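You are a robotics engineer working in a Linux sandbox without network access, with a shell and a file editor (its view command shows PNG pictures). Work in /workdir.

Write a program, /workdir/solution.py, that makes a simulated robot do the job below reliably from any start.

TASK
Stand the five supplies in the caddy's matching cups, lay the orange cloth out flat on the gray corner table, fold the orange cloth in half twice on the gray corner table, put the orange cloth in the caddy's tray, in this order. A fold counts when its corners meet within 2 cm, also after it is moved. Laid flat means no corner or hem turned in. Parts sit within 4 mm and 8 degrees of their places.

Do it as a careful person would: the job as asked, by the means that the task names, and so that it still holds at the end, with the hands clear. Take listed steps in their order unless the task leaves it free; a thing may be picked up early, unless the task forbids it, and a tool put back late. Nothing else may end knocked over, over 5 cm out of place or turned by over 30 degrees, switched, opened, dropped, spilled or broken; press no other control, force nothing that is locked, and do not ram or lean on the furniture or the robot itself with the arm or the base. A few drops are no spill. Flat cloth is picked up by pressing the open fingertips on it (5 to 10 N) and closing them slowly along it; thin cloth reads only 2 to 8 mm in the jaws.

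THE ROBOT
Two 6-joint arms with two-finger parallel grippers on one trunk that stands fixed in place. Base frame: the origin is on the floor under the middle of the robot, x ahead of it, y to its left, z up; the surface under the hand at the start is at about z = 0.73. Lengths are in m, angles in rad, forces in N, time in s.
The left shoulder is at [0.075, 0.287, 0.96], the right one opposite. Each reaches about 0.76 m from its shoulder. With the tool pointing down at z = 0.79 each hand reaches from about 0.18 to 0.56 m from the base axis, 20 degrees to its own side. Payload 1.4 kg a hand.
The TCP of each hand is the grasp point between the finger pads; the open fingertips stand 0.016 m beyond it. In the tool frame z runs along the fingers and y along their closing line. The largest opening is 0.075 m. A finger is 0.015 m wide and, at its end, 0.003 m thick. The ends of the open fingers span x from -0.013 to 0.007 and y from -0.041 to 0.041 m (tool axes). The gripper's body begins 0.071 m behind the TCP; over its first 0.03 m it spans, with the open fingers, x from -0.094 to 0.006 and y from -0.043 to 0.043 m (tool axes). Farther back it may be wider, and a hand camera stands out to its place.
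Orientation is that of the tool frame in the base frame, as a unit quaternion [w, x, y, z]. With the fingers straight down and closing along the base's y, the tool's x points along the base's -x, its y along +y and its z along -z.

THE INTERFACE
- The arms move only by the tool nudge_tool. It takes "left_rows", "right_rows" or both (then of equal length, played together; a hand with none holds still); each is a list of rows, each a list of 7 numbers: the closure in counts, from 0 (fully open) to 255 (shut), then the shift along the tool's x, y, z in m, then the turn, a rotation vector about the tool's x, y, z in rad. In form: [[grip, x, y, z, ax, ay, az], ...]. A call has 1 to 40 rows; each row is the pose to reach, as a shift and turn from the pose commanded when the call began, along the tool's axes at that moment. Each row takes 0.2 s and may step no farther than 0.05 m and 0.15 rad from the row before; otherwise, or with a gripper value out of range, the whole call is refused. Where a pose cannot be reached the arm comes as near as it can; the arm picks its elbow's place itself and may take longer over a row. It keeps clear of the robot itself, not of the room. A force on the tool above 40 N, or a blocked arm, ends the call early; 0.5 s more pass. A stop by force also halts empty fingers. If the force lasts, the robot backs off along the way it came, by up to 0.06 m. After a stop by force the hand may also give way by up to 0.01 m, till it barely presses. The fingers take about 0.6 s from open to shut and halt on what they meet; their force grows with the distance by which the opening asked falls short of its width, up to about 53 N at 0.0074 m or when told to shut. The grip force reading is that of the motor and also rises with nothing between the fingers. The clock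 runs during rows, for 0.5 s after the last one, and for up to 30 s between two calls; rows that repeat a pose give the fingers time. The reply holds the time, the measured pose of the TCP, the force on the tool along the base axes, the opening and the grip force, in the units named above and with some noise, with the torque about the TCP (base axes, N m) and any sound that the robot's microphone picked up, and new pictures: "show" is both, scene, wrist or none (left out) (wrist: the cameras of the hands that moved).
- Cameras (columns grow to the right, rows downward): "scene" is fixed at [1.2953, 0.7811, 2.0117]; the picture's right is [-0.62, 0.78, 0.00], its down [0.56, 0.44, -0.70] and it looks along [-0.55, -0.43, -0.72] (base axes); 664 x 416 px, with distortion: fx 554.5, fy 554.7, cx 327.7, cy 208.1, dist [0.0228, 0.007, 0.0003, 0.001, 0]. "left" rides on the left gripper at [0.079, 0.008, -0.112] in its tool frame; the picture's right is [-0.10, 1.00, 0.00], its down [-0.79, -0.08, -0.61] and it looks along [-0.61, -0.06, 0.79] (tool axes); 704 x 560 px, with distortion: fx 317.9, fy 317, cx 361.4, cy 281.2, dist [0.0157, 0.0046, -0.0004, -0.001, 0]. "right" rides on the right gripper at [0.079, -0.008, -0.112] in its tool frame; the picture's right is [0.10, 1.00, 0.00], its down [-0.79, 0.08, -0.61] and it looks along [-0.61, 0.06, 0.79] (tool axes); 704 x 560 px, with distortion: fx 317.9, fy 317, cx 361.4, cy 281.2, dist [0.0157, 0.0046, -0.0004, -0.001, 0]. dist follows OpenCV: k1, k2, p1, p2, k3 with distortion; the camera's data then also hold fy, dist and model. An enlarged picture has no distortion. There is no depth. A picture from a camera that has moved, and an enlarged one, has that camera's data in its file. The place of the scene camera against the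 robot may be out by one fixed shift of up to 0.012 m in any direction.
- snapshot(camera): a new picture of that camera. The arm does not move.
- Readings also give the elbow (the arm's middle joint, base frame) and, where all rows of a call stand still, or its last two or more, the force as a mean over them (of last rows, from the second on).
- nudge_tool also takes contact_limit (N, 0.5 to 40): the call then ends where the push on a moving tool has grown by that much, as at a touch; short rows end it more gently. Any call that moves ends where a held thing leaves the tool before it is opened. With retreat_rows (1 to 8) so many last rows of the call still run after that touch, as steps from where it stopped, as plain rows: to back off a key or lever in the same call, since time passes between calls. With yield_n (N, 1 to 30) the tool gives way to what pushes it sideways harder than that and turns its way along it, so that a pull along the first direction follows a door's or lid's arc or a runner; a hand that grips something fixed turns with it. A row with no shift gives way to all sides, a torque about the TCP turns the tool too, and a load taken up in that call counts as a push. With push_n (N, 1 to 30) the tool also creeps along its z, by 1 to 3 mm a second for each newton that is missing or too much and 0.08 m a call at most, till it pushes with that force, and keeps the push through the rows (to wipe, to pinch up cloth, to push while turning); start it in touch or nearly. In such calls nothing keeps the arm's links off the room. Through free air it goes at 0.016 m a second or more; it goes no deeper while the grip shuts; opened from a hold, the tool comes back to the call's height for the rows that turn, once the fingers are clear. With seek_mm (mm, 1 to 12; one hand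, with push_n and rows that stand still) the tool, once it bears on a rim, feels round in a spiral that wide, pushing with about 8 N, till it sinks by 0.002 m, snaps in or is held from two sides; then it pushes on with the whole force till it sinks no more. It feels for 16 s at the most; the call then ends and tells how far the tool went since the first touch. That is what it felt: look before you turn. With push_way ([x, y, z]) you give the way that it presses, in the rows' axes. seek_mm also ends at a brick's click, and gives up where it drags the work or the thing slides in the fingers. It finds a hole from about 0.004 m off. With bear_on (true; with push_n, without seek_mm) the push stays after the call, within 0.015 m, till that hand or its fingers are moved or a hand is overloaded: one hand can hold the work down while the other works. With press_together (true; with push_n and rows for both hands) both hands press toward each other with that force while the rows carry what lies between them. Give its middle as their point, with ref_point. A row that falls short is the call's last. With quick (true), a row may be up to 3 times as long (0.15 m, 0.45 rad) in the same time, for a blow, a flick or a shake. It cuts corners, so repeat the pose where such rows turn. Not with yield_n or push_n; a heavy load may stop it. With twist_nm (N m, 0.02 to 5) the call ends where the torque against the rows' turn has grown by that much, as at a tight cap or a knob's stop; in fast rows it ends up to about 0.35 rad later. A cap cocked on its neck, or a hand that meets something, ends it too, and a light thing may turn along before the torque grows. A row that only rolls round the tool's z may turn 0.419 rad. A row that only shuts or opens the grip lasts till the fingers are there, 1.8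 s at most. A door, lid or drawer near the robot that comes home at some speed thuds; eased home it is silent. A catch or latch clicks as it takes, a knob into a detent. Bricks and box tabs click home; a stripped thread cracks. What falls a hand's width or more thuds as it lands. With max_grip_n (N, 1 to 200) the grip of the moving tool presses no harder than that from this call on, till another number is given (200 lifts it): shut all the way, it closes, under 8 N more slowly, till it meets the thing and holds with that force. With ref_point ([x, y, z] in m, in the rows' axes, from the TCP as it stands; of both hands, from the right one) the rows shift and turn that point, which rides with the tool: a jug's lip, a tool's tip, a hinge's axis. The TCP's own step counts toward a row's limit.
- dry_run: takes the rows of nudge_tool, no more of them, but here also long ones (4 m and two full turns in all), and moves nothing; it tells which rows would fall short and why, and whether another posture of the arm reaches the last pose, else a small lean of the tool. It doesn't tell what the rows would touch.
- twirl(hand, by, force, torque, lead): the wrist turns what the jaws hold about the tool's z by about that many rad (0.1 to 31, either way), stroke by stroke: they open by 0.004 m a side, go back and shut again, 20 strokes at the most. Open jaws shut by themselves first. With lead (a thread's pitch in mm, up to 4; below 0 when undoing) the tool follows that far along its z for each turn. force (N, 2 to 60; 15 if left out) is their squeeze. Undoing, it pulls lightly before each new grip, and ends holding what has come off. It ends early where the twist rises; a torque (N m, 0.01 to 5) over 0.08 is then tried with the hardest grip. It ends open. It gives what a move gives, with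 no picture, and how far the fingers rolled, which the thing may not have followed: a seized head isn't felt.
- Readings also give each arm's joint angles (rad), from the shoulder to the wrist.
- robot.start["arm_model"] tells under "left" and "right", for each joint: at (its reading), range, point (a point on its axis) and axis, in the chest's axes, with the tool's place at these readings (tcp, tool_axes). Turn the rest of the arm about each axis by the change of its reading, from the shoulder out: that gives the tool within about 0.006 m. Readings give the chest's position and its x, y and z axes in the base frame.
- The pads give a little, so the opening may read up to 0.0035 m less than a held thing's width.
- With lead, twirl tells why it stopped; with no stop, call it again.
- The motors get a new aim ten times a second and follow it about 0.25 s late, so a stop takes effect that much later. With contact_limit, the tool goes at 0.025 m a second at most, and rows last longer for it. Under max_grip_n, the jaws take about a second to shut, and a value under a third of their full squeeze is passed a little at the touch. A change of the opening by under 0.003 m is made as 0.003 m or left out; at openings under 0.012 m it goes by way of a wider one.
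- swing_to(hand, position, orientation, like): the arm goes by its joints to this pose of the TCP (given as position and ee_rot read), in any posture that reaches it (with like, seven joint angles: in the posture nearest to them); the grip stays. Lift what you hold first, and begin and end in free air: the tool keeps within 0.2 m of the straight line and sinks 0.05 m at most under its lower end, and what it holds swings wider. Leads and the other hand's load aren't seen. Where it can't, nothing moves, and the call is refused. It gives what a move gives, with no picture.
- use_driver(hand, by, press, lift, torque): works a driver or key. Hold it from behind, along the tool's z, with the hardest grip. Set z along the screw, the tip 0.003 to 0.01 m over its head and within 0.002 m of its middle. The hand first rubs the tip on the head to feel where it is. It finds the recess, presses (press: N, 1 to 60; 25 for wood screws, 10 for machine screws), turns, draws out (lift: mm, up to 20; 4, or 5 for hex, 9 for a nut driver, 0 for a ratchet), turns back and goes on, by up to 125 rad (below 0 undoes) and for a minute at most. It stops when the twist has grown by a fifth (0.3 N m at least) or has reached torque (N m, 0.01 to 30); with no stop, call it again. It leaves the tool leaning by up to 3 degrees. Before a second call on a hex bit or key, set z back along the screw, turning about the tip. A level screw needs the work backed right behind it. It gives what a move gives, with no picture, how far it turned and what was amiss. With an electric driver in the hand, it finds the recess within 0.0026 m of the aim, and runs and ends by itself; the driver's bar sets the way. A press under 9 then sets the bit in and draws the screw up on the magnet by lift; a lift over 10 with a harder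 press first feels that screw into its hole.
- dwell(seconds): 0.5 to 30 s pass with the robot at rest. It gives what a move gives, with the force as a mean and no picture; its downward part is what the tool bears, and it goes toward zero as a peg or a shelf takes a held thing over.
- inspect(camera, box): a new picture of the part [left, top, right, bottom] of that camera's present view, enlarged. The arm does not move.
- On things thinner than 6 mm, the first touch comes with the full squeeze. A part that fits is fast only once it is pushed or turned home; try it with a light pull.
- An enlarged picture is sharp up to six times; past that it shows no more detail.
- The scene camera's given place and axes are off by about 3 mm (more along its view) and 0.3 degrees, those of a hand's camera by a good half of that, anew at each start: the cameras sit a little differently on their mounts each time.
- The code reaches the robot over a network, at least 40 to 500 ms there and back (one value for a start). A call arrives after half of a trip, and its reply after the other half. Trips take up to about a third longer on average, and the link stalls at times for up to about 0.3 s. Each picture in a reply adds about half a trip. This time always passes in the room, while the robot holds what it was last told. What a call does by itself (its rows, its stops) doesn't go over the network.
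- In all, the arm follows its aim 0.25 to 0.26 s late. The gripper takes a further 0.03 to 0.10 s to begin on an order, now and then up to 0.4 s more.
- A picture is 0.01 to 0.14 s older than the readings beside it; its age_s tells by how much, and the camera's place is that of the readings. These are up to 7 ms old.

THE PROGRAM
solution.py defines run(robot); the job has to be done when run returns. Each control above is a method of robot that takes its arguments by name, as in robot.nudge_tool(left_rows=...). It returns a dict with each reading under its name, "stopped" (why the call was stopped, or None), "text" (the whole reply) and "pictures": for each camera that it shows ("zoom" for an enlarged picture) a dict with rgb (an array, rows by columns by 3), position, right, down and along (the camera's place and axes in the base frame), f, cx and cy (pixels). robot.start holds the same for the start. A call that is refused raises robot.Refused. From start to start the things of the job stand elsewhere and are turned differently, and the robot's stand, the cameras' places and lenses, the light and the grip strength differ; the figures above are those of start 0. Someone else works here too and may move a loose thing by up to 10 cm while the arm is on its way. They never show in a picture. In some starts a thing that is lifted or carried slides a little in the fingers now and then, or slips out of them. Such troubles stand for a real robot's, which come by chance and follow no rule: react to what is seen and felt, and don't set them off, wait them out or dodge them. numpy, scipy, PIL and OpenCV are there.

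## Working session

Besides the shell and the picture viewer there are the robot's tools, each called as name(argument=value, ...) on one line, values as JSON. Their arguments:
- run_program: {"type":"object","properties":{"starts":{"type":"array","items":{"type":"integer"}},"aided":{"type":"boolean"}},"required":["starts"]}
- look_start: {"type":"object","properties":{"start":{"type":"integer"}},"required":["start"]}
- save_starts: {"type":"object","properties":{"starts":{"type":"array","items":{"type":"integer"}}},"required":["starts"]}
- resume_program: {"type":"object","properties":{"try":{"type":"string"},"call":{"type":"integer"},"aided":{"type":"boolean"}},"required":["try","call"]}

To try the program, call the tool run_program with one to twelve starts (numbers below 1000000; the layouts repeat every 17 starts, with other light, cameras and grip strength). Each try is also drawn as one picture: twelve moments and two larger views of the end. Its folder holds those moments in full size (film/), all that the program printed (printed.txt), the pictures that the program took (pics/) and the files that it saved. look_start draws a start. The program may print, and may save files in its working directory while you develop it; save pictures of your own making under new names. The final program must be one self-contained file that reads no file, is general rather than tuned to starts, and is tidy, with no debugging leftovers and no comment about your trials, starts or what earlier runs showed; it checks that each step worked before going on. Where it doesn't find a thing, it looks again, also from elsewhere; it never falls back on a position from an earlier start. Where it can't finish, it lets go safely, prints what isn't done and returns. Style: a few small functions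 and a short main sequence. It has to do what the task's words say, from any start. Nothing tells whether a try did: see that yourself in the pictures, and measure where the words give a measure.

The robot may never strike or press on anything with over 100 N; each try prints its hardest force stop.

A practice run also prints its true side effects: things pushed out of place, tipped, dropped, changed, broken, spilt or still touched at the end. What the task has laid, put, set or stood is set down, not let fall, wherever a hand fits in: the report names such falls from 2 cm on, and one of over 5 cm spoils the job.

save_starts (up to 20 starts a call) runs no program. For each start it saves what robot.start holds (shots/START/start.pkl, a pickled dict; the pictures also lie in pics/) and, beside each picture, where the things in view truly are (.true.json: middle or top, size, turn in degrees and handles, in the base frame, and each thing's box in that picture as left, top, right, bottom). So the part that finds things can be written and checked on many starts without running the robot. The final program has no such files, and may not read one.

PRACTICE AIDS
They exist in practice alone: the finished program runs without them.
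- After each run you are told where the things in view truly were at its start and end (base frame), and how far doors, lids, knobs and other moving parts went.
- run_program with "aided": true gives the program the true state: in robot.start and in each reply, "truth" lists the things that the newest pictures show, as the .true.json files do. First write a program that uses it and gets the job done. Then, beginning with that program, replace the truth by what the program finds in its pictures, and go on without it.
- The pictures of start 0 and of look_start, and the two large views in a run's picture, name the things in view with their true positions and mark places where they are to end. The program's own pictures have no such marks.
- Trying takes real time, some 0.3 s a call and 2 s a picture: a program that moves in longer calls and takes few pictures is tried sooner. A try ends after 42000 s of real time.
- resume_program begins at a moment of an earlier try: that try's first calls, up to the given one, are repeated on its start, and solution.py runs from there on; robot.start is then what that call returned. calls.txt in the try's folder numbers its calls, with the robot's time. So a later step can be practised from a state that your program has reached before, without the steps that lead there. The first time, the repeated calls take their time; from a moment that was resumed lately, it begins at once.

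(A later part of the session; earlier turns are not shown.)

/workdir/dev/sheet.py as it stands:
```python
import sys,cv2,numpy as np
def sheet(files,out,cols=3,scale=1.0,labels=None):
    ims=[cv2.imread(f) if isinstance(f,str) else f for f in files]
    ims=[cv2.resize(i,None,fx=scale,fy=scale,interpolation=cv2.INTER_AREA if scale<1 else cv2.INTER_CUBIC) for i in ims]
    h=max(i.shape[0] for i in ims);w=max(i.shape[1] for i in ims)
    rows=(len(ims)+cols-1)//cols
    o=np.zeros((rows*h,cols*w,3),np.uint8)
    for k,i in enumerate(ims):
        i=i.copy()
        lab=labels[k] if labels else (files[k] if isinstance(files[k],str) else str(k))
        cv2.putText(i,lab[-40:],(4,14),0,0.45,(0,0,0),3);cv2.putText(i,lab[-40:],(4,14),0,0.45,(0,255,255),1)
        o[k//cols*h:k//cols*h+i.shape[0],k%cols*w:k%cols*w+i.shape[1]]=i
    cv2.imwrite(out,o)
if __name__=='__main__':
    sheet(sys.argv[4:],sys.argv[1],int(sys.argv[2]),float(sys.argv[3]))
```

```bash
cd /workdir && cat src/c_plan.py src/d_supplies.py; nproc; free -g
```

```text
# ---------------------------------------------------------------- planning the grips

def in_hand(pose, place):
    return np.r_[(place[:3] - pose[0]) @ pose[1], place[3:] @ pose[1]]


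def in_room(pose, held):
    return np.r_[pose[0] + pose[1] @ held[:3], pose[1] @ held[3:]]


def holding(place, held, spin):
    """The hand's pose when a supply that sits at `held` in the tool frame is at `place`, spun so far about its axis."""
    axes = body_axes(place) @ turn(spin * UP) @ frame_of(held[3:], [0, 1, 0]).T
    return place[:3] - axes @ held[:3], axes


def holdings(place, held):
    """The ways to hold it there: all round if it stands, else from above."""
    if place[5] > .9:
        return [holding(place, held, spin) for spin in np.arange(24) * np.pi / 12]
    return [min((holding(place, held, spin) for spin in (0, np.pi)), key=lambda pose: pose[1][2, 2])]


class Room:
    """What stands on the table, for a hand with the given opening to keep clear of."""

    def __init__(self, rig, opening, besides=None):
        (origin, axes), (x, y) = rig.caddy, PLATE
        corners = np.array([(-x, -y), (x, -y), (x, TRAY_END), (-x, TRAY_END), (-x, -y), (-x, CUP_ROW), (x, CUP_ROW)])
        walls = np.concatenate([np.linspace(corners[k], corners[k + 1], 30) for k in (0, 1, 2, 3, 5)])
        self.supplies = [s.surface(s.in_cup(rig.caddy) if s.done else s.place) for s in rig.supplies
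                         if s is not besides and (s.done or s.place is not None)]
        self.points = np.concatenate([rig.soft, origin + np.c_[walls, np.full(len(walls), RIM - .004)] @ axes.T, *self.supplies])
        self.give = .02 * (np.arange(len(self.points)) < len(rig.soft))
        parts = hand_parts(opening)
        self.faces = [np.unique(ConvexHull(part).equations.round(5), axis=0) for part in parts]
        self.corners = np.concatenate(parts[2:])

    def gap(self, pose):
        """The least gap between the hand and the table or anything on it."""
        p, axes = pose
        near = norm(self.points - p) < .25
        local = np.c_[(self.points[near] - p) @ axes, np.ones(near.sum())].T
        gaps = [((faces @ local).max(0) + self.give[near]).min(initial=1) for faces in self.faces]
        return min(*gaps, p[2] + (self.corners @ axes[2]).min() - TABLE - .008)


class Planner:
    """Chooses how the right hand takes one supply and where it sets it down, clear of everything else."""

    def __init__(self, rig, supply):
        self.rig, self.supply, self.opening = rig, supply, 2 * supply.radius + .016
        self.room, (origin, axes) = Room(rig, self.opening, supply), rig.caddy
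        spots = origin + np.array([(0, -.035, 0), (-.04, -.045, 0), (.04, -.045, 0), (0, 0, 0), (0, -.07, 0)]) @ axes.T
        self.spots = [spot for spot in spots if all(norm((other - spot)[:, :2]).min() > .06 for other in self.room.supplies)]

    def cost(self, pose):
        p, axes = pose
        reach = [norm((point - self.rig.right.shoulder)[:2]) for point in (p, p - .2 * axes[:, 2])]
        if reach[1] > max(.44, reach[0] + .02):  # the wrist would swing out over unseen ground
            return np.inf
        roll = 1 - axes[:2, 0] @ unit((self.rig.right.shoulder - p)[:2])
        return (max(0, .012 - self.room.gap(pose)) / .004) ** 2 + 6 * (1 + axes[2, 2]) + .3 * roll + 3 * apart((p, self.rig.right.pose[1]), pose)

    def cheapest(self, options, limit):
        """Of options that are tuples of poses, the cheapest one under the limit that the arm can reach."""
        arm = self.rig.right
        for cost, poses in sorted(((sum(map(self.cost, poses)), poses) for poses in options), key=lambda o: o[0]):
            if cost >= limit:
                break
            if all(arm.reaches(raised(pose, up)) for pose in poses for up in (.035, 0)):
                if all(self.rig.allows({arm: arm.route(pose, TRANSIT)}) for pose in poses):
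                    return cost, poses[0]
        return np.inf, None

    def grips(self, place, angle, along):
        """Poses that grip the supply `along` its axis from its middle, with the fingers at this angle to it."""
        axis = np.array([-np.sin(angle), 0, -np.cos(angle)])
        return [raised(pose, .005 * (place[5] <= .9)) for pose in holdings(place, np.r_[-along * axis, axis])]

    def releases(self, goal, held):
        supply, floor = self.supply, TABLE + FLOOR
        if goal == 'cup':
            return [(pose,) for pose in holdings(supply.in_cup(self.rig.caddy), held)]
        if goal == 'stand':
            return [(pose,) for spot in self.spots for pose in holdings(supply.resting(spot, z=floor), held)]
        places = [supply.resting(spot, heading, floor) for spot in self.spots for heading in np.arange(12) * np.pi / 6]
        return [(*holdings(place, held), *self.grips(place, -.8, supply.grip)) for place in places]

    def plan(self):
        """Cost, grip and goal: straight to the cup, else stood in the tray, else laid there the right way round."""
        supply, best = self.supply, (np.inf, None, None)
        if supply.place[5] > .9:
            upright = [(angle, supply.grip) for angle in (0, .15, .3, .45, -.2, .6, .75)]
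            stages = ('cup', upright, 0), ('stand', upright, 10)
        else:
            across = [(side * np.pi / 2 + tilt, along) for tilt in (0, .25, -.25, .5) for side in (1, -1) for along in (0, .015, -.015)]
            stages = ('stand', [(angle, supply.grip) for angle in (-.8, -.72, -.88)], 0), ('lay', across, 8)
        for goal, choices, detour in stages:
            for angle, along in choices:
                limit = min(best[0], 60) - detour
                taking, grip = self.cheapest(zip(self.grips(supply.place, angle, along)), limit)
                if grip:
                    leaving, release = self.cheapest(self.releases(goal, in_hand(grip, supply.place)), limit - taking)
                    if release:
                        best = taking + leaving + detour, grip, goal
        return best


# ---------------------------------------------------------------- standing the supplies in their cups

def following(pose, old, new):
    """The pose moved along with a supply that goes from the old place to the new one."""
    swing = turn(np.cross(old[3:], new[3:]))
    return new[:3] + swing @ (pose[0] - old[:3]), swing @ pose[1]


def holds(arm, supply):
    return abs(arm.width - 2 * supply.radius + .001) < .005


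def take(rig, supply, grip, opening):
    """Checks the supply's place from close by and grips it. Returns where it sits in the hand, or None."""
    arm, old = rig.right, supply.place
    arm.opening, heading = opening, heading_of(-grip[1][:, 0])
    radial, tilt = heading_of(grip[0] - arm.shoulder), np.clip(np.arcsin(-grip[1][2, 0]), 0, .2)
    visit(rig, arm, (look_at(level(old, max(old[2], TABLE + .03)), h, tilt + more, .24, .3)
                     for h in (heading, radial) for more in (0, .15, .3, .45)))
    place, (match,) = supply.checked([rig.look(arm)], old)
    supply.place = place if match > (.6 if supply.colour == 'white' else .7) else None
    if supply.place is None or place[3:] @ old[3:] < .95:
        return None
    grip = following(grip, old, place)
    rig.move({arm: [arm.leaned((level(grip[0], TABLE + .13), grip[1])), raised(grip, .04)]})
    rig.settle({arm: raised(grip, .04)}, .004, 2)
    rig.move({arm: [grip]}, step=.012)
    rig.settle({arm: grip}, .003, 3)
    held = in_hand(arm.pose, place) * [1, 0, 1, 1, 0, 1]
    rig.set_fingers([arm], 0, max_grip_n=45)
    supply.place = None
    return held if holds(arm, supply) else None


def watch(rig, point):
    """Sets the left hand where its camera sees the point aslant from the left."""
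    rig.left.opening, heading = 0, heading_of(rig.caddy[1][:, 1])
    visit(rig, rig.left, (look_at(point, heading + swing, tilt, distance, .33)
                          for distance in (.42, .47, .37) for swing in (-.95, -1.2, -.7, -1.5) for tilt in (.55, .7, .4)))


def sighted(rig, supply, held):
    """The views of the watching and the carrying hand, with their poses refined by the caddy."""
    views = rig.look(rig.left), rig.look(rig.right)
    rig.cov[:3, :3] += np.diag([.002, .002, .01]) ** 2  # a touch shifts the caddy
    sight_caddy(rig, views, [supply.surface(in_room(rig.right.pose, held))])
    return views


def regard(rig, supply, held):
    """Looks at the supply in the hand with both cameras. Returns where it now sits and the correction of the hand's pose."""
    side, own = sighted(rig, supply, held)
    expected = in_room(own.pose, held)
    nearer = [points for s in rig.supplies if s.done for points in [s.surface(s.in_cup(rig.caddy))]
              if norm(points.mean(0) - side.eye) < norm(expected[:3] - side.eye)]
    views, fits = [own.without([], hand=False), side.without(nearer + rig.right.shapes())], []
    for wide in .6, 2.5:
        spread = np.kron(np.eye(2), own.pose[1]) * [.003 * wide, .0015, .005 * wide, .06 * wide, .015, .06 * wide]
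        place, matches = supply.fit(views, in_room(own.pose, held), spread @ spread.T, (6, 4, 4, 3, 2, 2))
        fits.append((matches.sum() - .05 * wide, in_hand(own.pose, place)))
    return max(fits, key=lambda fit: fit[0])[1], own.correction


class Landing:
    """The last centimetres of the held supply's way to its seat."""

    def __init__(self, rig, supply, held, correction, seat):
        self.rig, self.arm, self.supply, self.held, self.correction, self.seat = rig, rig.right, supply, held, correction, seat
        self.owed = 0.  # how far the hand has been sent down without going

    @property
    def foot(self):
        place = in_room(twisted(self.arm.pose, self.correction), self.held)
        return place[:3] - self.supply.half * place[3:]

    @property
    def off(self):
        """From where the foot belongs to where it is."""
        return self.foot - self.seat[:3] + self.supply.half * self.seat[3:]

    def steer(self, *shifts):
        self.rig.play({self.arm: [self.arm.steering(self.foot, shift) for shift in shifts]})

    @property
    def borne(self):
        return self.owed > .02 or self.owed > .003 and self.arm.push > 2.5

    def aim(self, height):
        """Sinks to just over this height above the seat, closing in on the middle meanwhile."""
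        for _ in range(6):
            gap = self.off[2] - height
            if norm(self.off[:2]) < .002 and gap < .007:
                return
            shift = level(-self.off, -np.clip(.6 * (gap - .003), 0, .008) if gap > .001 else .006)
            self.steer(shift / 2, shift)

    def sink(self, stroke):
        before = self.off[2]
        self.steer(-stroke / 2 * UP, -stroke * UP)
        self.owed = max(self.owed + stroke + 2 * (self.off[2] - before), 0)

    def enter(self):
        """Lowers it into its cup, sliding it about under a light push if it rests on the rim. Tells whether it went in."""
        self.aim(RIM - FLOOR)
        for spot in [np.zeros(3)] + [radius * way(angle) for radius in (.0035, .007) for angle in np.arange(7) * np.pi / 3.5]:
            for _ in range(12 if not spot.any() else 3):
                miss, before = (spot - self.off)[:2], self.off[2]
                if before < .01:
                    return True
                if norm(miss) > .0012 and before > .0135:
                    self.steer(miss * (1 + .7 * self.borne))
                    self.owed = max(self.owed + 2 * min(self.off[2] - before + .001, 0), 0)
                elif self.borne:
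                    break
                if not self.borne:
                    self.sink(.005)
        return self.off[2] < .01

    def rest(self):
        """Goes down till it is there or something bears it, and takes the push off."""
        for _ in range(12):
            if self.off[2] > -.007 and not self.borne:
                self.sink(np.clip(self.off[2], .003, .007))
        self.steer(np.clip(self.arm.push / 450, .002, .01) * UP)


def insert(rig, supply, held, correction, release):
    """Stands the supply in its cup, looking anew if it stays on the rim. Returns where it then sits in the hand."""
    arm, depth = rig.right, RIM - FLOOR
    for _ in range(3):
        if (release[1] @ held[3:])[2] < .93 or not holds(arm, supply):
            break
        upright = twisted(following(release, in_room(release, held), supply.in_cup(rig.caddy)), -correction)
        rig.move({arm: [raised(upright, depth + .026), raised(upright, depth + .016)]}, step=.02)
        landing = Landing(rig, supply, held, sighted(rig, supply, held)[1].correction, supply.in_cup(rig.caddy))
        if norm(landing.off[:2]) < .015 and holds(arm, supply):
            supply.done = landing.enter()
            if supply.done:
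                landing.rest()
                break
        rig.move({arm: [raised(arm.pose, .02 + landing.owed), arm.leaned(raised(upright, .07 + landing.owed))]}, step=.015)
        held, correction = regard(rig, supply, held)
    return held


def set_down(rig, supply, held, correction, release, seat):
    """Lowers the supply to a seat on a flat surface."""
    arm, release = rig.right, twisted(following(release, in_room(release, held), seat), -correction)
    rig.move({arm: [raised(release, .03), raised(release, .018)]}, step=.02)
    rig.settle({arm: raised(release, .012)}, .004, 2)
    Landing(rig, supply, held, correction, seat).rest()
    supply.place = seat if holds(arm, supply) else None


def put(rig, supply, held, goal, grip):
    """Carries the supply to its cup or the tray; the tray also takes what will not go in its cup, else it goes back."""
    arm, goals, home = rig.right, ['cup', 'cup', 'stand', 'stand', 'lay'], in_room(grip, held)
    for goal in goals[goals.index(goal):]:
        planner = Planner(rig, supply)
        release = holds(arm, supply) and planner.cheapest(planner.releases(goal, held), 99)[1]
        if not release:
            continue
        rig.move({arm: arm.route(arm.leaned(raised(release, .06)), TRANSIT)})
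        seat, correction, caddy = in_room(release, held), np.zeros(6), rig.caddy
        if goal == 'lay':
            sight_caddy(rig, [rig.look(arm)], [supply.surface(in_room(arm.pose, held))])
        elif holds(arm, supply):
            watch(rig, seat[:3] + .01 * UP)
            held, correction = regard(rig, supply, held)
        as_planned = goal == 'lay' or apart(caddy, rig.caddy) < .015 and (release[1] @ held[3:])[2] > .97
        if as_planned and holds(arm, supply):
            if goal != 'cup':
                return set_down(rig, supply, held, correction, release, np.r_[seat[:3] + rig.caddy[0] - caddy[0], seat[3:]])
            held = insert(rig, supply, held, correction, release)
            if supply.done:
                return
        park(rig, rig.left)
    if holds(arm, supply):
        rig.move({arm: arm.route(arm.leaned(raised(grip, .06)), TRANSIT)})
        set_down(rig, supply, held, np.zeros(6), grip, home)


def let_go(rig, opening):
    """Opens the right hand gently, draws it straight up and takes the left one out of its way."""
    arm = rig.right
    arm.opening = min(arm.width, opening)
    rig.set_fingers([arm], opening, 3)
    rig.move({arm: [arm.leaned(raised(arm.pose, .05))]}, step=.015)
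    if rig.left.pose[0][1] < .35:
        park(rig, rig.left)


def view_caddy(rig):
    """Views of the caddy from two sides by the right hand, by which its place is refined."""
    arm, (origin, axes), views = rig.right, rig.caddy, []
    arm.opening, point = 0, origin + .03 * axes[:, 1]
    for swings in (.4, .2, 0), (-.4, -.6, -.2):
        if visit(rig, arm, (look_at(point, heading_of(axes[:, 1]) + swing, tilt, .35) for swing in swings for tilt in (.3, .5, .1))):
            views.append(rig.look(arm))
    if not views or not sight_caddy(rig, views):
        calibrate(rig, arm)
    return views


def check_cups(rig):
    """Notes which supplies truly stand in their cups; of a white one in the shade only the cap stands out."""
    views = view_caddy(rig)
    for supply in rig.supplies:
        seat = supply.in_cup(rig.caddy)
        place, matches = supply.checked(views, seat)
        cap = max(sample(view.colour('white'), view.project(place[None, :3] + supply.half * UP))[0] for view in views)
        supply.done = norm(place[:3] - seat[:3]) < .008 and (matches.max() > .4 or supply.colour == 'white' and cap > .3)


def stand_supplies(rig):
    """Brings every supply to its cup, the standing and easy ones first."""
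    last_seen = None
    for _ in range(22):
        if all(s.done for s in rig.supplies):
            check_cups(rig)
        if any(not s.done and s.place is None for s in rig.supplies):
            survey(rig, last_seen)
        plans = []
        for supply in sorted((s for s in rig.supplies if not s.done and s.place is not None), key=lambda s: s.place[5] < .9):
            planner = Planner(rig, supply)
            plans.append((*planner.plan(), supply, planner.opening))
            if plans[-1][0] < 5:
                break
        cost, grip, goal, supply, opening = min(plans, key=lambda plan: plan[0], default=[None] * 5)
        if not grip:
            break
        last_seen = supply.place[:3]
        held = take(rig, supply, grip, opening)
        if held is not None:
            put(rig, supply, held, goal, rig.right.pose)
        let_go(rig, opening)
    park(rig, rig.right)
2
               total        used        free      shared  buff/cache   available
Mem:               3           0           3           0           0           3
Swap:              0           0           0
```

```bash
cd /workdir && for k in 0 18 36 90 144 162; do echo "== $k"; cut -c1-260 runs/035_start$k/log.txt | grep -v "^[0-9]* see.*\[0\]" ; done
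```

```text
== 0
76 OK lay_flat
105  took [2.1,2.1] [300,300]
114  laid [2.1,2.1] r4 r4
131 see [154,310] a43 [457,231] 0 [1] [[1,4],[4,5]]
131 OK fold_once
156 see [308,163] a45 [378,142] -5 [1] [[-3,1],[-4,7]]
177 see [308,161] a45 [534,295] -17 [1] [[-3,2],[-3,8]]
211  scoop 2.1 tip [-4,-13,4] moved [[-1,-61],[-10,5],[-10,6],[0,-59]] 
214 FAILED in clamp the cloth is out of reach
214 SET FREE [2.1,30.0]
234 see [306,163] a46 [529,271] -7 [1] [[-3,1],[-1,9]]
268  scoop 2.1 tip [-5,-8,8] moved [[-1,-53],[-11,3],[-11,3],[0,-52]] 
285  traced tip [403,298,11] -2 A [[-11,20,18],[-24,27,2]]
290  clamped [2.1,2.5] yaw -4 flap [28,25] span [6,-105,9] A [[-10,10,12],[-13,25,9]] l10 l6
295   aim far [514,302] go [151,-23] h 99 T [[6,26,10],[2,11,12]] ci [[-4,6],[-11,4],[5,6],[4,6],[7,6],[7,7],[7,6],[3,3]] [2.3,2.3] 
299   aim far [511,305] go [28,1] h 50 T [[5,27,10],[4,11,10]] ci [[3,5]] [2.1,2.3] 
308   aim far [510,306] go [-3,3] h 24 T [[5,10,9],[5,26,10]] ci [[3,5]] [21.4,2.3] 
311   aim far [510,306] go [-1,-1] h 20 T [[2,27,9],[4,11,10]] ci [[3,5]] [21.4,2.3] 
312   opening h 12 B [[20,22],[22,22]] T [[4,11,11],[3,27,12]]
315   opened [[55,11,20],[58,28,19],[71,18,1],[73,17,5]]
321 fold2 =17/17 [[-4,-8,4],[-6,9,2],[3,0,1],[5,-1,2]] top 24
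333 see [151,165] a23 [465,242] -4 [2] =17/17
333 OK fold_again
372  scoop 4.2 tip [-7,-6,10] moved [[9,-65],[5,-58],[5,-56],[6,-59]] 
388  in =41/40 [[-1,-13,9],[6,-14,9],[-9,24,5],[4,2,6]] top 46
388    4.2 
395 tray =37/36 [[-1,-13,8],[5,-11,9],[-9,23,5],[5,1,6]] top 38
395  K [-58,59,7]
402 OK put_in_tray
== 18
82 OK lay_flat
112  took [1.9,2.4] [300,300]
122  laid [1.9,2.4] 
141 see [158,317] a45 [454,225] -3 [1] [[-3,6],[1,6]]
141 OK fold_once
169 see [308,166] a47 [370,136] 2 [1] [[-5,-3],[-6,2]]
183 MOVE l fell short
192 see [310,166] a47 [532,301] -14 [1] [[-5,0],[-5,3]]
231  scoop 2.7 tip [1,-14,6] moved [[-3,-58],[-9,6],[-9,8],[-2,-57]] 
253  traced tip [405,333,12] -3 A [[-5,7,22],[-17,17,9]]
260  clamped [2.7,2.2] yaw -4 flap [28,22] span [7,-109,9] A [[-5,0,10],[-2,15,7]] l19 l16
266   aim far [518,288] go [155,-35] h 100 T [[4,18,2],[4,3,5]] ci [[5,9],[2,8],[3,17],[3,17],[2,11],None,[3,12],[1,6]] [2.7,2.2] 
270   aim far [516,289] go [30,1] h 51 T [[5,18,2],[4,3,5]] ci [[1,7]] [2.7,2.2] 
279   aim far [516,290] go [-3,2] h 27 T [[4,17,3],[4,2,4]] ci [[1,8]] [22.4,2.2] 
282   aim far [514,291] go [-2,1] h 14 T [[8,15,2],[4,1,5]] ci [[0,8]] [22.4,2.2] 
282   opening h 14 B [[34,13],[36,15]] T [[8,15,2],[4,1,5]]
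285   opened [[22,-1,5],[23,14,8],[34,13,1],[36,15,3]]
292 fold2 =21/21 [[-7,-11,5],[-6,4,8],[5,3,1],[7,5,3]] top 29
296 see [154,178] a25 [438,212] -1 [2] =21/21
296 OK fold_again
336  scoop 3.5 tip [-5,-7,10] moved [[2,-63],[2,-62],[3,-62],[4,-63]] 
354  in =23/23 [[-2,-13,8],[-5,-1,8],[3,6,5],[5,9,7]] top 52
354    3.5 
362 tray =23/23 [[-2,-13,8],[-5,-1,8],[3,5,5],[5,9,7]] top 31
362  K [-50,76,7]
369 OK put_in_tray
== 36
73 OK lay_flat
104  took [2.1,2.1] [300,300]
113  laid [2.1,2.1] r4 r4 l4
130 see [159,318] a46 [459,227] -2 [1] [[0,7],[-1,7]]
130 OK fold_once
155 see [313,168] a47 [385,126] -3 [1] [[-6,0],[-7,-1]]
169 MOVE l fell short
177 see [319,173] a49 [547,293] -10 [1] [[-8,1],[-11,-5]]
212  scoop 2.6 tip [0,-10,9] moved [[3,-52],[-4,6],[-4,7],[1,-51]] 
230  traced tip [416,311,12] -1 A [[-7,27,11],[-13,32,5]]
235  clamped [2.6,2.6] yaw -1 flap [29,20] span [8,-105,10] A [[-5,19,14],[-8,26,13]] l10 l11
241   aim far [500,320] go [136,-1] h 101 T [[12,22,14],[9,29,18]] ci [[-7,-1],[-4,-1],[-9,7],[-2,8],[-6,-4],None,[-6,-4],None] [2.6,2.6] 
245   aim far [510,323] go [43,2] h 48 T [[15,21,13],[12,28,18]] ci [[-6,-4]] [2.6,2.6] 
254   aim far [514,324] go [1,3] h 26 T [[15,18,14],[14,25,18]] ci [[-8,-2]] [21.6,2.6] r6
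256   aim far [516,324] go [1,1] h 19 T [[14,18,13],[13,25,18]] ci [[-6,-3]] [21.6,2.6] 
257   opening h 18 B [[41,22],[46,23]] T [[14,19,14],[13,26,18]]
260   opened [[49,16,4],[49,23,4],[49,22,1],[55,22,2]]
266 fold2 =8/8 [[-1,-5,4],[-1,2,4],[-1,1,1],[5,1,2]] top 31
269 see [154,175] a24 [448,251] -2 [2] =8/8
269 OK fold_again
308  scoop 3.1 tip [-5,-9,8] moved [[12,-57],[11,-56],[11,-56],[12,-58]] 
325  in =32/32 [[6,-14,8],[8,-9,9],[-12,13,5],[-4,12,6]] top 48
325    3.1 r4
332 tray =33/33 [[6,-15,8],[8,-10,9],[-12,13,5],[-4,11,6]] top 27
332  K [-84,84,7]
354 see [174,184] a27 [339,-257] 20 [2] =33/33
363 MOVE l fell short
364 MOVE l fell short
365 MOVE l fell short
366 MOVE l fell short
368 MOVE l fell short
368 MOVE l fell short
368 FAILED in see_cloth the cloth was not found
368 SET FREE [0.0,74.9]
374 MOVE l fell short
381 MOVE lr fell short
388 OK put_in_tray
== 90
68 MOVE l fell short
77 OK lay_flat
108  took [2.5,2.2] [300,300]
118  laid [2.5,2.2] r4 r4
136 see [157,309] a44 [454,234] -0 [1] [[-2,3],[4,4]]
136 OK fold_once
162 see [303,162] a45 [375,146] -2 [1] [[-1,-2],[-3,10]]
176 MOVE l fell short
184 see [309,162] a46 [544,289] -15 [1] [[-2,-2],[0,10]]
220  scoop 2.0 tip [-1,-10,12] moved [[-1,-51],[-7,6],[-8,6],[1,-51]] 
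223 FAILED in clamp the cloth is out of reach
223 SET FREE [2.0,30.0]
244 see [306,163] a46 [544,270] -6 [1] [[-1,-2],[0,9]]
280  scoop 2.2 tip [-6,-10,7] moved [[5,-51],[-1,5],[-1,5],[7,-49]] 
300  traced tip [421,303,9] -3 A [[-14,20,16],[-26,26,-8]]
306  clamped [2.2,2.0] yaw -6 flap [24,21] span [3,-113,7] A [[-16,10,15],[-40,21,-32]] l10 l6
311   aim far [500,321] go [142,-1] h 100 T [[-68,-70,-70],[6,12,20]] ci [[-2,-5],[-6,-4],[2,-7],[3,-6],[2,-5],None,[4,-3],None] [2.2,2.0] 
315   aim far [513,317] go [47,-5] h 50 T [[0,33,-3],[8,11,17]] ci [[-1,-8]] [2.2,2.0] 
325   aim far [512,317] go [-3,-1] h 25 T [[0,23,5],[7,11,16]] ci [[-2,-8]] [22.1,2.0] 
328   aim far [510,316] go [-2,0] h 16 T [[3,24,7],[8,12,17]] ci [[-3,-9]] [22.1,2.0] 
328   opening h 16 B [[34,28],[35,30]] T [[3,24,7],[8,12,17]]
331   opened [[57,12,28],[45,32,17],[76,25,1],[78,27,3]]
337 fold2 =36/33 [[2,-11,4],[-22,8,17],[9,1,1],[11,3,3]] top 19
341 see [158,167] a25 [467,249] -9 [2] =36/33
341 OK fold_again
382 MOVE l fell short
382  scoop 2.8 tip [-8,-7,9] moved [[13,-52],[15,-55],[15,-56],[17,-57]] 
398  in =29/29 [[6,-18,14],[-13,-3,17],[4,10,5],[4,11,7]] top 36
398    2.8 r6
405 tray =30/29 [[5,-18,14],[-12,-3,16],[3,11,5],[3,11,7]] top 28
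405  K [-82,94,10]
412 OK put_in_tray
== 144
72 OK lay_flat
103  took [2.3,2.3] [300,300]
112  laid [2.3,2.3] r4 r4 l4
130 see [157,309] a45 [457,227] -1 [1] [[-1,5],[4,6]]
130 OK fold_once
155 see [307,164] a45 [376,130] -6 [1] [[-4,-2],[-6,7]]
168 MOVE l fell short
176 see [310,161] a45 [547,291] -13 [1] [[-4,-1],[-5,7]]
211  scoop 1.9 tip [0,-7,12] moved [[-1,-48],[-6,4],[-6,5],[-1,-45]] 
229  traced tip [422,338,9] -1 A [[7,23,-5],[-18,26,-8]]
233 FAILED in shut the fingers missed the cloth
233 SET FREE [1.9,0.4]
252 see [308,162] a46 [547,271] -4 [1] [[-4,-2],[-4,8]]
286  scoop 2.7 tip [0,-4,15] moved [[2,-45],[-2,4],[-3,4],[3,-45]] l15 l11
303  traced tip [417,300,11] -2 A [[-8,21,14],[-9,36,5]]
309  clamped [2.7,2.7] yaw 0 flap [28,20] span [9,-107,12] A [[-5,17,12],[-7,29,9]] l6
314   aim far [506,318] go [143,-3] h 99 T [[11,20,16],[6,32,17]] ci [[-2,-3],[-2,0],[-4,-4],[-1,0],[-7,-1],None,[-8,-2],[-6,-3],None,[-8,-5],[-7,-3]] [2.7,2.7] 
318   aim far [506,317] go [33,-1] h 50 T [[13,18,14],[9,29,16]] ci [[-7,-4]] [2.7,2.7] 
327   aim far [507,319] go [-2,4] h 27 T [[12,15,15],[8,27,16]] ci [[-8,-1]] [22.0,2.7] 
330   aim far [505,319] go [-3,-1] h 16 T [[12,16,15],[8,28,17]] ci [[-8,-2]] [22.0,2.7] 
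332   opening h 15 B [[41,21],[44,22]] T [[13,17,16],[8,28,18]]
334   opened [[44,16,4],[42,28,3],[42,20,1],[46,22,2]]
340 fold2 =12/12 [[0,-6,4],[-2,7,3],[-2,-2,1],[2,1,2]] top 25
344 see [149,170] a23 [435,240] 1 [2] =12/12
344 OK fold_again
383  scoop 6.8 tip [-6,-8,7] moved [[4,-61],[7,-61],[6,-62],[6,-63]] 
398  in =28/27 [[2,-14,8],[7,-10,8],[-6,13,5],[-3,12,6]] top 46
398    6.8 r6
405 tray =28/28 [[2,-15,7],[6,-9,8],[-5,13,5],[-2,11,6]] top 31
405  K [-75,78,6]
427 see [158,198] a26 [327,-223] 0 [] =28/28
427 FAILED in put_in_tray the cloth does not lie in the tray
427 SET FREE [0.0,0.0]
== 162
82 OK lay_flat
114  took [2.3,2.1] [300,300]
124  laid [2.1,2.1] r4 r4
143 see [153,309] a42 [454,232] -0 [1] [[0,4],[5,6]]
143 OK fold_once
171 see [306,166] a46 [379,140] -5 [1] [[-4,-1],[-5,6]]
194 see [307,162] a45 [534,292] -13 [1] [[-4,0],[-4,7]]
230  scoop 2.5 tip [-3,-11,7] moved [[0,-49],[-6,8],[-7,9],[-1,-49]] 
255  traced tip [404,311,11] -2 A [[-9,20,18],[-12,31,12]]
261  clamped [2.5,2.3] yaw -5 flap [27,22] span [8,-91,9] A [[-6,13,14],[-11,23,13]] l19 l16
266   aim far [500,322] go [137,-1] h 100 T [[7,14,14],[2,22,19]] ci [[0,3],[-6,3],[1,-3],[-2,0],[0,3],[0,2],[-1,1],None] [2.5,2.3] 
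271   aim far [514,330] go [50,6] h 50 T [[9,14,12],[6,23,19]] ci [[-3,0]] [2.5,2.3] 
283   aim far [524,329] go [12,-1] h 24 T [[9,13,12],[7,22,18]] ci [[-5,2]] [21.9,2.3] r6
286   aim far [528,329] go [3,-1] h 18 T [[8,13,12],[6,21,19]] ci [[-5,2]] [21.9,2.3] 
287   opening h 16 B [[39,17],[42,18]] T [[8,13,13],[6,20,20]]
290   opened [[32,11,4],[32,22,4],[39,17,1],[42,18,3]]
297 MOVE lr fell short
297 fold2 =12/12 [[-4,-6,4],[-4,5,4],[3,0,1],[6,1,3]] top 25
301 see [151,171] a24 [448,259] -4 [2] =12/12
301 OK fold_again
342  scoop 3.2 tip [-6,-4,6] moved [[12,-56],[13,-54],[13,-53],[13,-55]] r4 r4
360  in =27/26 [[5,-14,8],[1,-6,9],[-5,11,5],[0,9,6]] top 40
360    3.2 r13
367 tray =27/26 [[5,-14,8],[1,-5,9],[-5,11,5],[0,9,6]] top 26
367  K [-81,84,7]
375 OK put_in_tray
```

```bash
cd /workdir && ls runs/035_start162/ && python dev/sheet.py dev/s1.png 4 0.6 $(for k in 162 36 144; do ls runs/035_start$k/z*_fold2.jpg | tail -1; ls runs/035_start$k/z*_scoop.jpg | tail -1; ls runs/035_start$k/z*in.jpg | tail -1; ls runs/035_start$k/z*_tray.jpg | tail -1; done | tr '\n' '|' | sed 's/ /?/g; s/|/ /g')
```

```text
calls.txt
dry.txt
film
film.png
log.txt
pics
printed.txt
solution.py
trace.txt
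views.pkl
z01_scoop0.jpg
z02_scoop.jpg
z03_traced.jpg
z04_clamped.jpg
z05_down.jpg
z06_opening.jpg
z07_opened.jpg
z08_fold2.jpg
z09_scoop0.jpg
z10_scoop.jpg
z11_ in.jpg
z12_tray.jpg
```

View /workdir/dev/s1.png

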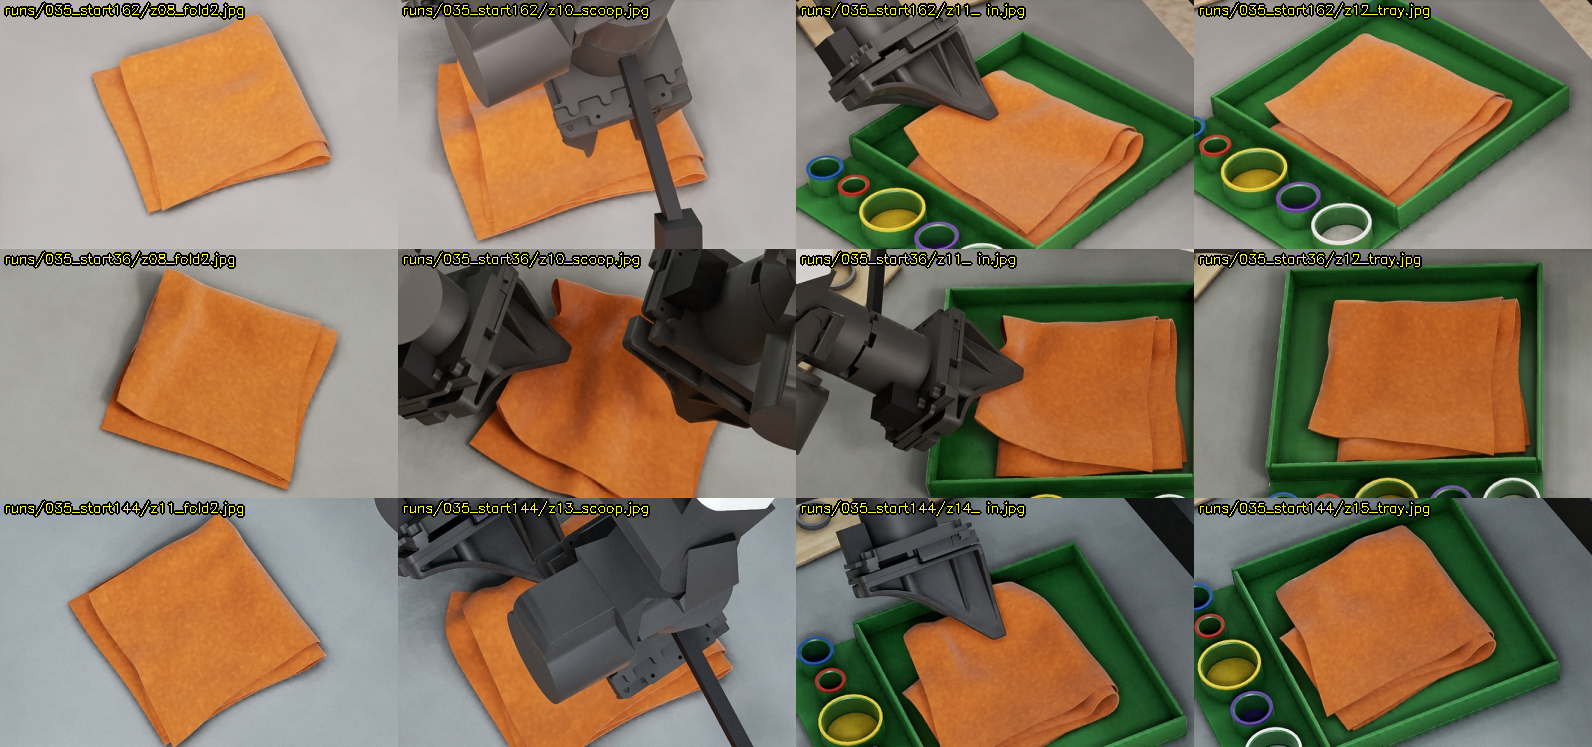

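```bash
cd /workdir && for k in 54 108 72 126 180 198; do echo "== $k"; cut -c1-200 runs/035_start$k/log.txt | grep -v "aim far" | head -30; done; cat dev/hv.py; cat dev/sim2.py
```

```text
== 54
58 see [314,309] a90 [432,265] -24 [0] 
78 see [312,308] a90 [398,224] -8 [0] 
78 OK lay_flat
108  took [1.9,2.2] [300,300]
118  laid [1.9,2.2] r4 r4
135 see [153,311] a44 [447,229] 3 [1] [[1,-10],[47,0]]
135 OK fold_once
159 see [309,154] a44 [371,143] -13 [1] [[10,-2],[14,47]]
173 MOVE l fell short
181 see [309,156] a44 [539,284] -20 [1] [[10,-4],[20,45]]
214 MOVE l fell short
214  scoop 2.8 tip [-1,-5,16] moved [[-5,-61],[-12,5],[-12,3],[8,-58]] 
216 FAILED in clamp the cloth is out of reach
216 SET FREE [2.8,30.1]
237 see [306,149] a42 [536,263] -8 [1] [[12,-2],[10,45]]
248 MOVE l fell short
256 see [307,155] a43 [540,286] -8 [1] [[12,-3],[10,45]]
289  scoop 2.8 tip [0,-6,15] moved [[0,-52],[-7,6],[-8,3],[9,-54]] 
308  traced tip [423,322,11] -2 A [[-28,15,-10],[-28,-35,6]]
312 FAILED in shut the fingers missed the cloth
312 SET FREE [2.8,0.0]
332 see [308,163] a43 [546,261] 3 [1] [[14,1],[3,54]]
350 see [308,166] a44 [535,289] -9 [1] [[14,-2],[15,55]]
385  scoop 2.5 tip [-3,-6,14] moved [[-3,-49],[-8,4],[-8,3],[11,-44]] l15 l11
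402  traced tip [423,348,10] -2 A [[-20,23,-9],[-38,-53,4]]
406 FAILED in shut the fingers missed the cloth
406 SET FREE [2.5,0.0]
426 see [306,185] a45 [535,270] -3 [1] [[16,0],[18,78]]
426 FAILED in fold_again the fold did not come out right
426 SET FREE [27.9,0.0]
== 108
52 see [312,311] a90 [576,324] -11 [0] 
65 MOVE l fell short
74 see [311,307] a89 [413,268] -9 [0] 
74 OK lay_flat
102  took [2.0,2.0] [300,300]
112  laid [2.0,2.0] r8 r12 r16 r16 r4
129 see [166,318] a48 [459,280] -1 [1] [[2,20],[-28,22]]
129 OK fold_once
155 see [320,168] a48 [385,189] -5 [1] [[-20,4],[-24,-26]]
175 see [319,168] a48 [534,291] -7 [1] [[-20,4],[-25,-25]]
210  scoop 2.4 tip [1,-10,11] moved [[5,-47],[-9,3],[-10,6],[-5,-48]] 
227  traced tip [420,318,14] 1 A [[-31,21,-11],[-50,-7,-12]]
231 FAILED in shut the fingers missed the cloth
231 SET FREE [2.4,0.0]
250 see [315,166] a47 [530,271] 1 [1] [[-19,0],[-19,-27]]
286  scoop 2.4 tip [3,-10,13] moved [[2,-45],[-9,1],[-10,3],[-5,-42]] l10 l6
304  traced tip [409,275,11] -2 A [[-18,29,15],[-26,12,27]]
308  clamped [2.4,2.4] yaw 5 flap [27,21] span [9,-111,10] A [[-3,25,14],[-20,5,24]] 
331   opening h 16 B [[23,13],[40,12]] T [[7,24,9],[9,5,29]]
334   opened [[35,23,2],[47,6,1],[22,15,1],[40,15,1]]
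339 fold2 =26/26 [[-1,8,2],[11,-9,1],[-14,0,1],[4,0,1]] top 26
343 see [156,180] a25 [438,240] 0 [2] =26/26
343 OK fold_again
380  scoop 3.4 tip [-3,-10,9] moved [[9,-62],[9,-62],[10,-62],[10,-62]] r4 r6
394  in =42/42 [[2,3,7],[7,-20,5],[-15,16,5],[5,1,5]] top 42
394    3.4 
401 tray =43/43 [[2,3,7],[7,-21,5],[-15,16,5],[5,1,5]] top 31
401  K [-84,68,6]
407 OK put_in_tray
== 72
64 see [322,316] a92 [583,336] -4 [0] 
77 MOVE l fell short
79 MOVE l fell short
89 see [313,309] a90 [409,255] -10 [0] 
89 OK lay_flat
126  took [2.1,2.1] [300,300]
136  laid [2.1,2.1] r4 r8 r12 r12 r4 l4
156 see [160,312] a45 [460,262] 0 [1] [[1,4],[3,4]]
156 OK fold_once
185 see [308,160] a46 [381,174] 1 [1] [[-4,0],[-4,4]]
200 MOVE l fell short
210 see [308,165] a47 [538,298] -17 [1] [[-4,1],[-3,4]]
252 MOVE l fell short
252  scoop 2.6 tip [0,-8,11] moved [[2,-56],[-8,8],[-8,9],[3,-56]] 
256 FAILED in clamp the cloth is out of reach
256 SET FREE [2.6,29.9]
284 see [311,159] a46 [537,265] -3 [1] [[-4,0],[-3,7]]
296 MOVE l fell short
306 see [306,165] a47 [536,294] -7 [1] [[-4,0],[-2,6]]
345  scoop 2.3 tip [-5,-8,10] moved [[-3,-51],[-8,3],[-9,4],[-1,-51]] 
370  traced tip [409,323,11] -3 A [[-16,27,14],[-32,30,-7]]
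376  clamped [2.3,1.8] yaw -3 flap [28,20] span [4,-109,7] A [[-16,12,16],[-41,24,-25]] l15 l11
400   opening h 18 B [[35,27],[37,28]] T [[6,15,19],[-7,20,24]]
404   opened [[33,19,4],[-9,17,44],[35,27,1],[37,28,3]]
411 fold2 =10/10 [[0,-7,4],[-5,3,4],[2,2,1],[4,3,3]] top 24
416 see [151,171] a24 [437,229] 2 [2] =10/10
416 OK fold_again
454 see [153,170] a24 [442,383] 2 [2] =15/15
457 FAILED in scoop the cloth is out of reach
457 SET FREE [0.0,0.0]
== 126
65 see [313,308] a90 [465,315] 2 [0] 
90 see [309,308] a89 [403,215] -10 [0] 
90 OK lay_flat
127  took [2.3,2.3] [300,300]
138  laid [2.3,2.3] r8 r8 l4
158 see [157,307] a44 [456,231] -0 [1] [[-1,3],[4,5]]
158 OK fold_once
188 see [306,159] a45 [370,144] -2 [1] [[-3,-1],[-4,5]]
205 MOVE l fell short
215 see [309,161] a45 [535,293] -21 [1] [[-3,0],[-2,6]]
257 MOVE l fell short
257  scoop 2.3 tip [0,-10,6] moved [[-3,-53],[-8,7],[-9,8],[-2,-51]] 
261 FAILED in clamp the cloth is out of reach
261 SET FREE [2.3,29.9]
269 MOVE lr fell short
279 see [310,161] a45 [529,269] -10 [1] [[-3,-1],[-3,6]]
315  scoop 2.6 tip [0,-7,13] moved [[-5,-60],[-13,7],[-13,7],[-4,-58]] 
342  traced tip [396,301,10] -2 A [[-12,22,14],[-15,32,2]]
348  clamped [2.6,2.3] yaw -0 flap [25,20] span [8,-109,12] A [[-7,15,10],[-6,27,7]] l10 l6
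379   opening h 15 B [[35,16],[37,17]] T [[-7,23,7],[6,17,8]]
383   opened [[46,7,6],[39,20,16],[49,17,1],[53,17,2]]
390 fold2 =20/14 [[-1,-8,6],[-8,5,16],[2,2,1],[6,2,2]] top 25
396 see [151,168] a23 [445,221] -6 [2] =20/14
396 OK fold_again
428 see [154,165] a23 [450,291] -3 [2] =17/14
466  scoop 4.9 tip [-4,-3,9] moved [[17,-65],[16,-61],[15,-62],[17,-68]] r16 r8
488  in =32/31 [[6,-14,10],[4,-10,16],[-9,14,5],[-1,9,7]] top 51
488    4.9 r7
496 tray =29/29 [[5,-13,8],[4,-9,12],[-9,13,5],[-1,8,6]] top 35
496  K [-52,91,8]
== 180
57 see [310,307] a89 [468,356] 5 [0] 
80 see [307,308] a88 [404,218] -9 [0] 
80 OK lay_flat
113  took [1.9,2.2] [300,300]
123  laid [1.9,2.2] r4 r4
142 see [157,309] a41 [459,228] -0 [1] [[-3,5],[4,5]]
142 OK fold_once
170 see [307,164] a46 [384,139] -8 [1] [[-5,-2],[-5,5]]
185 MOVE l fell short
194 see [311,160] a44 [536,289] -14 [1] [[-5,-1],[-4,5]]
232  scoop 2.4 tip [1,-10,12] moved [[-1,-47],[-5,4],[-5,5],[0,-45]] 
254  traced tip [410,322,12] -2 A [[-12,19,11],[-26,21,-10]]
260  clamped [2.4,1.4] yaw -4 flap [28,23] span [7,-106,8] A [[0,3,7],[-33,15,-31]] l15 l16
286   opening h 12 B [[35,22],[38,25]] T [[7,3,5],[-2,10,15]]
289   opened [[24,6,7],[2,13,26],[35,22,1],[38,25,2]]
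296 fold2 =23/23 [[-6,-11,7],[-5,-1,13],[5,5,1],[8,8,3]] top 23
300 see [152,170] a25 [443,217] 2 [2] =23/23
300 OK fold_again
344  scoop 2.9 tip [-7,-6,11] moved [[3,-63],[2,-60],[2,-60],[2,-61]] 
361  in =37/37 [[-3,-20,9],[0,-10,14],[-1,17,5],[3,14,6]] top 42
361    2.9 r6
369 tray =37/37 [[-2,-20,9],[1,-10,14],[-1,17,5],[3,14,6]] top 29
369  K [-73,69,8]
377 OK put_in_tray
== 198
58 see [317,307] a91 [437,296] -5 [0] 
76 see [311,309] a89 [406,224] -8 [0] 
76 OK lay_flat
106  took [2.0,2.2] [300,300]
115  laid [2.0,2.2] r4 r4 l4
133 see [156,318] a43 [458,225] -2 [1] [[-2,3],[5,5]]
133 OK fold_once
160 see [310,165] a46 [382,127] -6 [1] [[-3,-3],[-4,5]]
182 see [318,166] a47 [546,293] -14 [1] [[-4,-2],[-4,6]]
216  scoop 2.0 tip [-6,-9,8] moved [[-1,-49],[-6,5],[-7,4],[0,-48]] 
236  traced tip [415,336,10] -3 A [[-11,20,14],[-23,28,-9]]
241  clamped [2.0,1.8] yaw -5 flap [26,19] span [8,-112,9] A [[-11,13,14],[-31,24,-29]] l19 l16
261   opening h 16 B [[32,20],[35,23]] T [[0,24,15],[9,13,18]]
264   opened [[34,14,4],[-26,14,35],[31,21,1],[34,24,3]]
270 MOVE lr fell short
270 fold2 =21/21 [[5,-8,4],[-11,6,6],[2,-1,1],[5,2,3]] top 26
273 see [155,172] a24 [436,233] 3 [2] =21/21
273 OK fold_again
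310  scoop 3.2 tip [-3,-4,10] moved [[9,-57],[10,-58],[11,-58],[10,-58]] 
325  in =27/27 [[4,-16,8],[-5,-4,10],[0,11,5],[2,8,6]] top 39
325    3.2 r4 r6 r6
332 tray =27/27 [[4,-16,8],[-5,-4,10],[0,11,5],[2,8,6]] top 25
332  K [-87,72,7]
339 OK put_in_tray
"""hv.py cols scale run side t0 t1 [more triples]: hand views with true corners"""
import sys; sys.path.insert(0,'/workdir/dev')
import pickle,numpy as np,cv2,importlib.util as I
import prog as M
def views(run):
    f=open(f'/workdir/runs/{run}/views.pkl','rb')
    while 1:
        try: e=pickle.load(f)
        except EOFError: return
        v=M.View.__new__(M.View); v.__dict__.update(e['view']); a=M.Arm.__new__(M.Arm); a.__dict__.update(e['view']['arm']); v.arm=a
        v.rgb=cv2.imdecode(e['jpg'],1); v.whole=cv2.imdecode(e['whole'],0); v.maps={}; v.free=v.without([]).free
        t=next((t for t in e['truth'] or [] if t['name']=='orange cloth'),None); v.C=np.array(t['own_corners']) if t else None; v.t=e['t']; v.e=e; yield v
def sheet(ims,cols,scale,out='/workdir/dev/s1.png'):
    ims=[cv2.resize(i,None,fx=scale,fy=scale,interpolation=cv2.INTER_AREA) for i in ims]; ims+=[ims[0]*0]*(-len(ims)%cols)
    cv2.imwrite(out,np.vstack([np.hstack(ims[i:i+cols]) for i in range(0,len(ims),cols)]))
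def drawn(v,label):
    im=v.rgb[...,::-1].copy()
    if v.C is not None:
        for p in v.project(v.C): cv2.circle(im,tuple(int(np.clip(x,-9999,9999)) for x in p),3,(255,0,0),1)
    cv2.putText(im,label,(5,25),0,.8,(0,255,255),2); return im
if __name__=='__main__':
    cols,scale=int(sys.argv[1]),float(sys.argv[2]); ims=[]
    for spec in sys.argv[3:]:
        run,side,a,b=spec.split(':'); ims+=[drawn(v,f'{run[-6:]} {v.arm.side} {v.t:.0f}') for v in views(run) if v.arm.side[0] in side and float(a)<=v.t<=float(b)]
    sheet(ims,cols,scale)
import sys; sys.path.insert(0,'/workdir/dev')
from sim import Sim
import os,numpy as np,importlib.util as I
from scipy.optimize import linprog
from scipy.spatial import ConvexHull
def depth(A,B):
    E=np.r_[ConvexHull(A).equations,ConvexHull(B).equations]; r=linprog([0,0,0,1],A_ub=np.c_[E[:,:3],-np.ones(len(E))],b_ub=-E[:,3],bounds=[(None,None)]*4); return 2*r.x[3]
def setup(k):
    os.makedirs(f'/tmp/sim_start{k}',exist_ok=True); os.chdir(f'/tmp/sim_start{k}'); os.system('rm -f *')
    sp=I.spec_from_file_location('sol','/workdir/solution.py'); M=I.module_from_spec(sp); sp.loader.exec_module(M); S=Sim(k,M); M.dump=lambda *a,**k:0; S.G=[]; Z=.732
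    def find(rig): g=S.T['green caddy']; rig.state[:3]=*g['centre'][:2],np.radians(g['yaw']); rig.set_fingers(rig.arms,0); M.park(rig,*rig.arms); S.rig=rig
    M.find_caddy=find; M.stand_supplies=M.skip_supplies; M.sight_caddy=lambda *a:True; M.Rig.press=lambda *a:None; M.truth=lambda:S.poly; M.cv2.imwrite=lambda *a:0
    def rect(mid,a,b,yaw=0): S.poly=M.level(mid,Z)+np.array([[-a,-b,0],[a,-b,0],[a,b,0],[-a,b,0]])/2@M.turn(yaw*M.UP).T
    sp=M.slide_path
    def path(rig,cloth,goal,yaw): r=sp(rig,cloth,goal,yaw); S.poly=M.level(goal,Z)+(S.poly-S.poly.mean(0))@M.turn((yaw-cloth.yaw)*M.UP).T; return r
    M.slide_path=path; A=M.around
    A(M.FirstFold,'lay',after=lambda r,s:rect(s.end+[.072,0,0],.15,.302))
    def scooped(r,jaw,nose,heading,depth,reach):
        S.poly-=(depth+.005)*M.way(heading)
    A(None,'scoop',after=scooped)
    A(M.SecondFold,'turn_over',lambda s:rect([.41,.245,0],.18,.155)); A(M.SecondFold,'let_go',after=lambda r,s:rect([.424,.247,0],.145,.16))
    A(M.Stowing,'let_go',lambda s:rect(s.rig.caddy[0]+s.rig.caddy[1]@M.TRAY,.16,.145,s.rig.state[2]))
    mv=M.Rig.move
    def m(rig,paths,*a,**kw):
        r=mv(rig,paths,*a,**kw); a,b=[x.shapes() for x in rig.arms]
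        if M.norm(rig.left.pose[0]-rig.right.pose[0])<.25: S.G.append((*min((round(1e3*depth(p,q)),i,j) for i,p in enumerate(a) for j,q in enumerate(b)),round(S.r["t"])))
        return r
    M.Rig.move=m
    return M,S
if __name__=='__main__':
    for k in map(int,sys.argv[1:]):
        M,S=setup(k); M.run(S); L=open('log.txt').read().split('\n')[:-1]
        print(k%17,round(S.r['t']),S.short[:2],[g for g in S.G if g[0]<8],[l for l in L if 'FAIL' in l or 'MOVE' in l],'slides',sum(' see ' in l for l in L),[l.split(']')[-1].strip() for l in L if 'laid' in l or 'scoop' in l],L[-4][4:],flush=True)
        if len(sys.argv)==2: print(*L,sep='\n')
```

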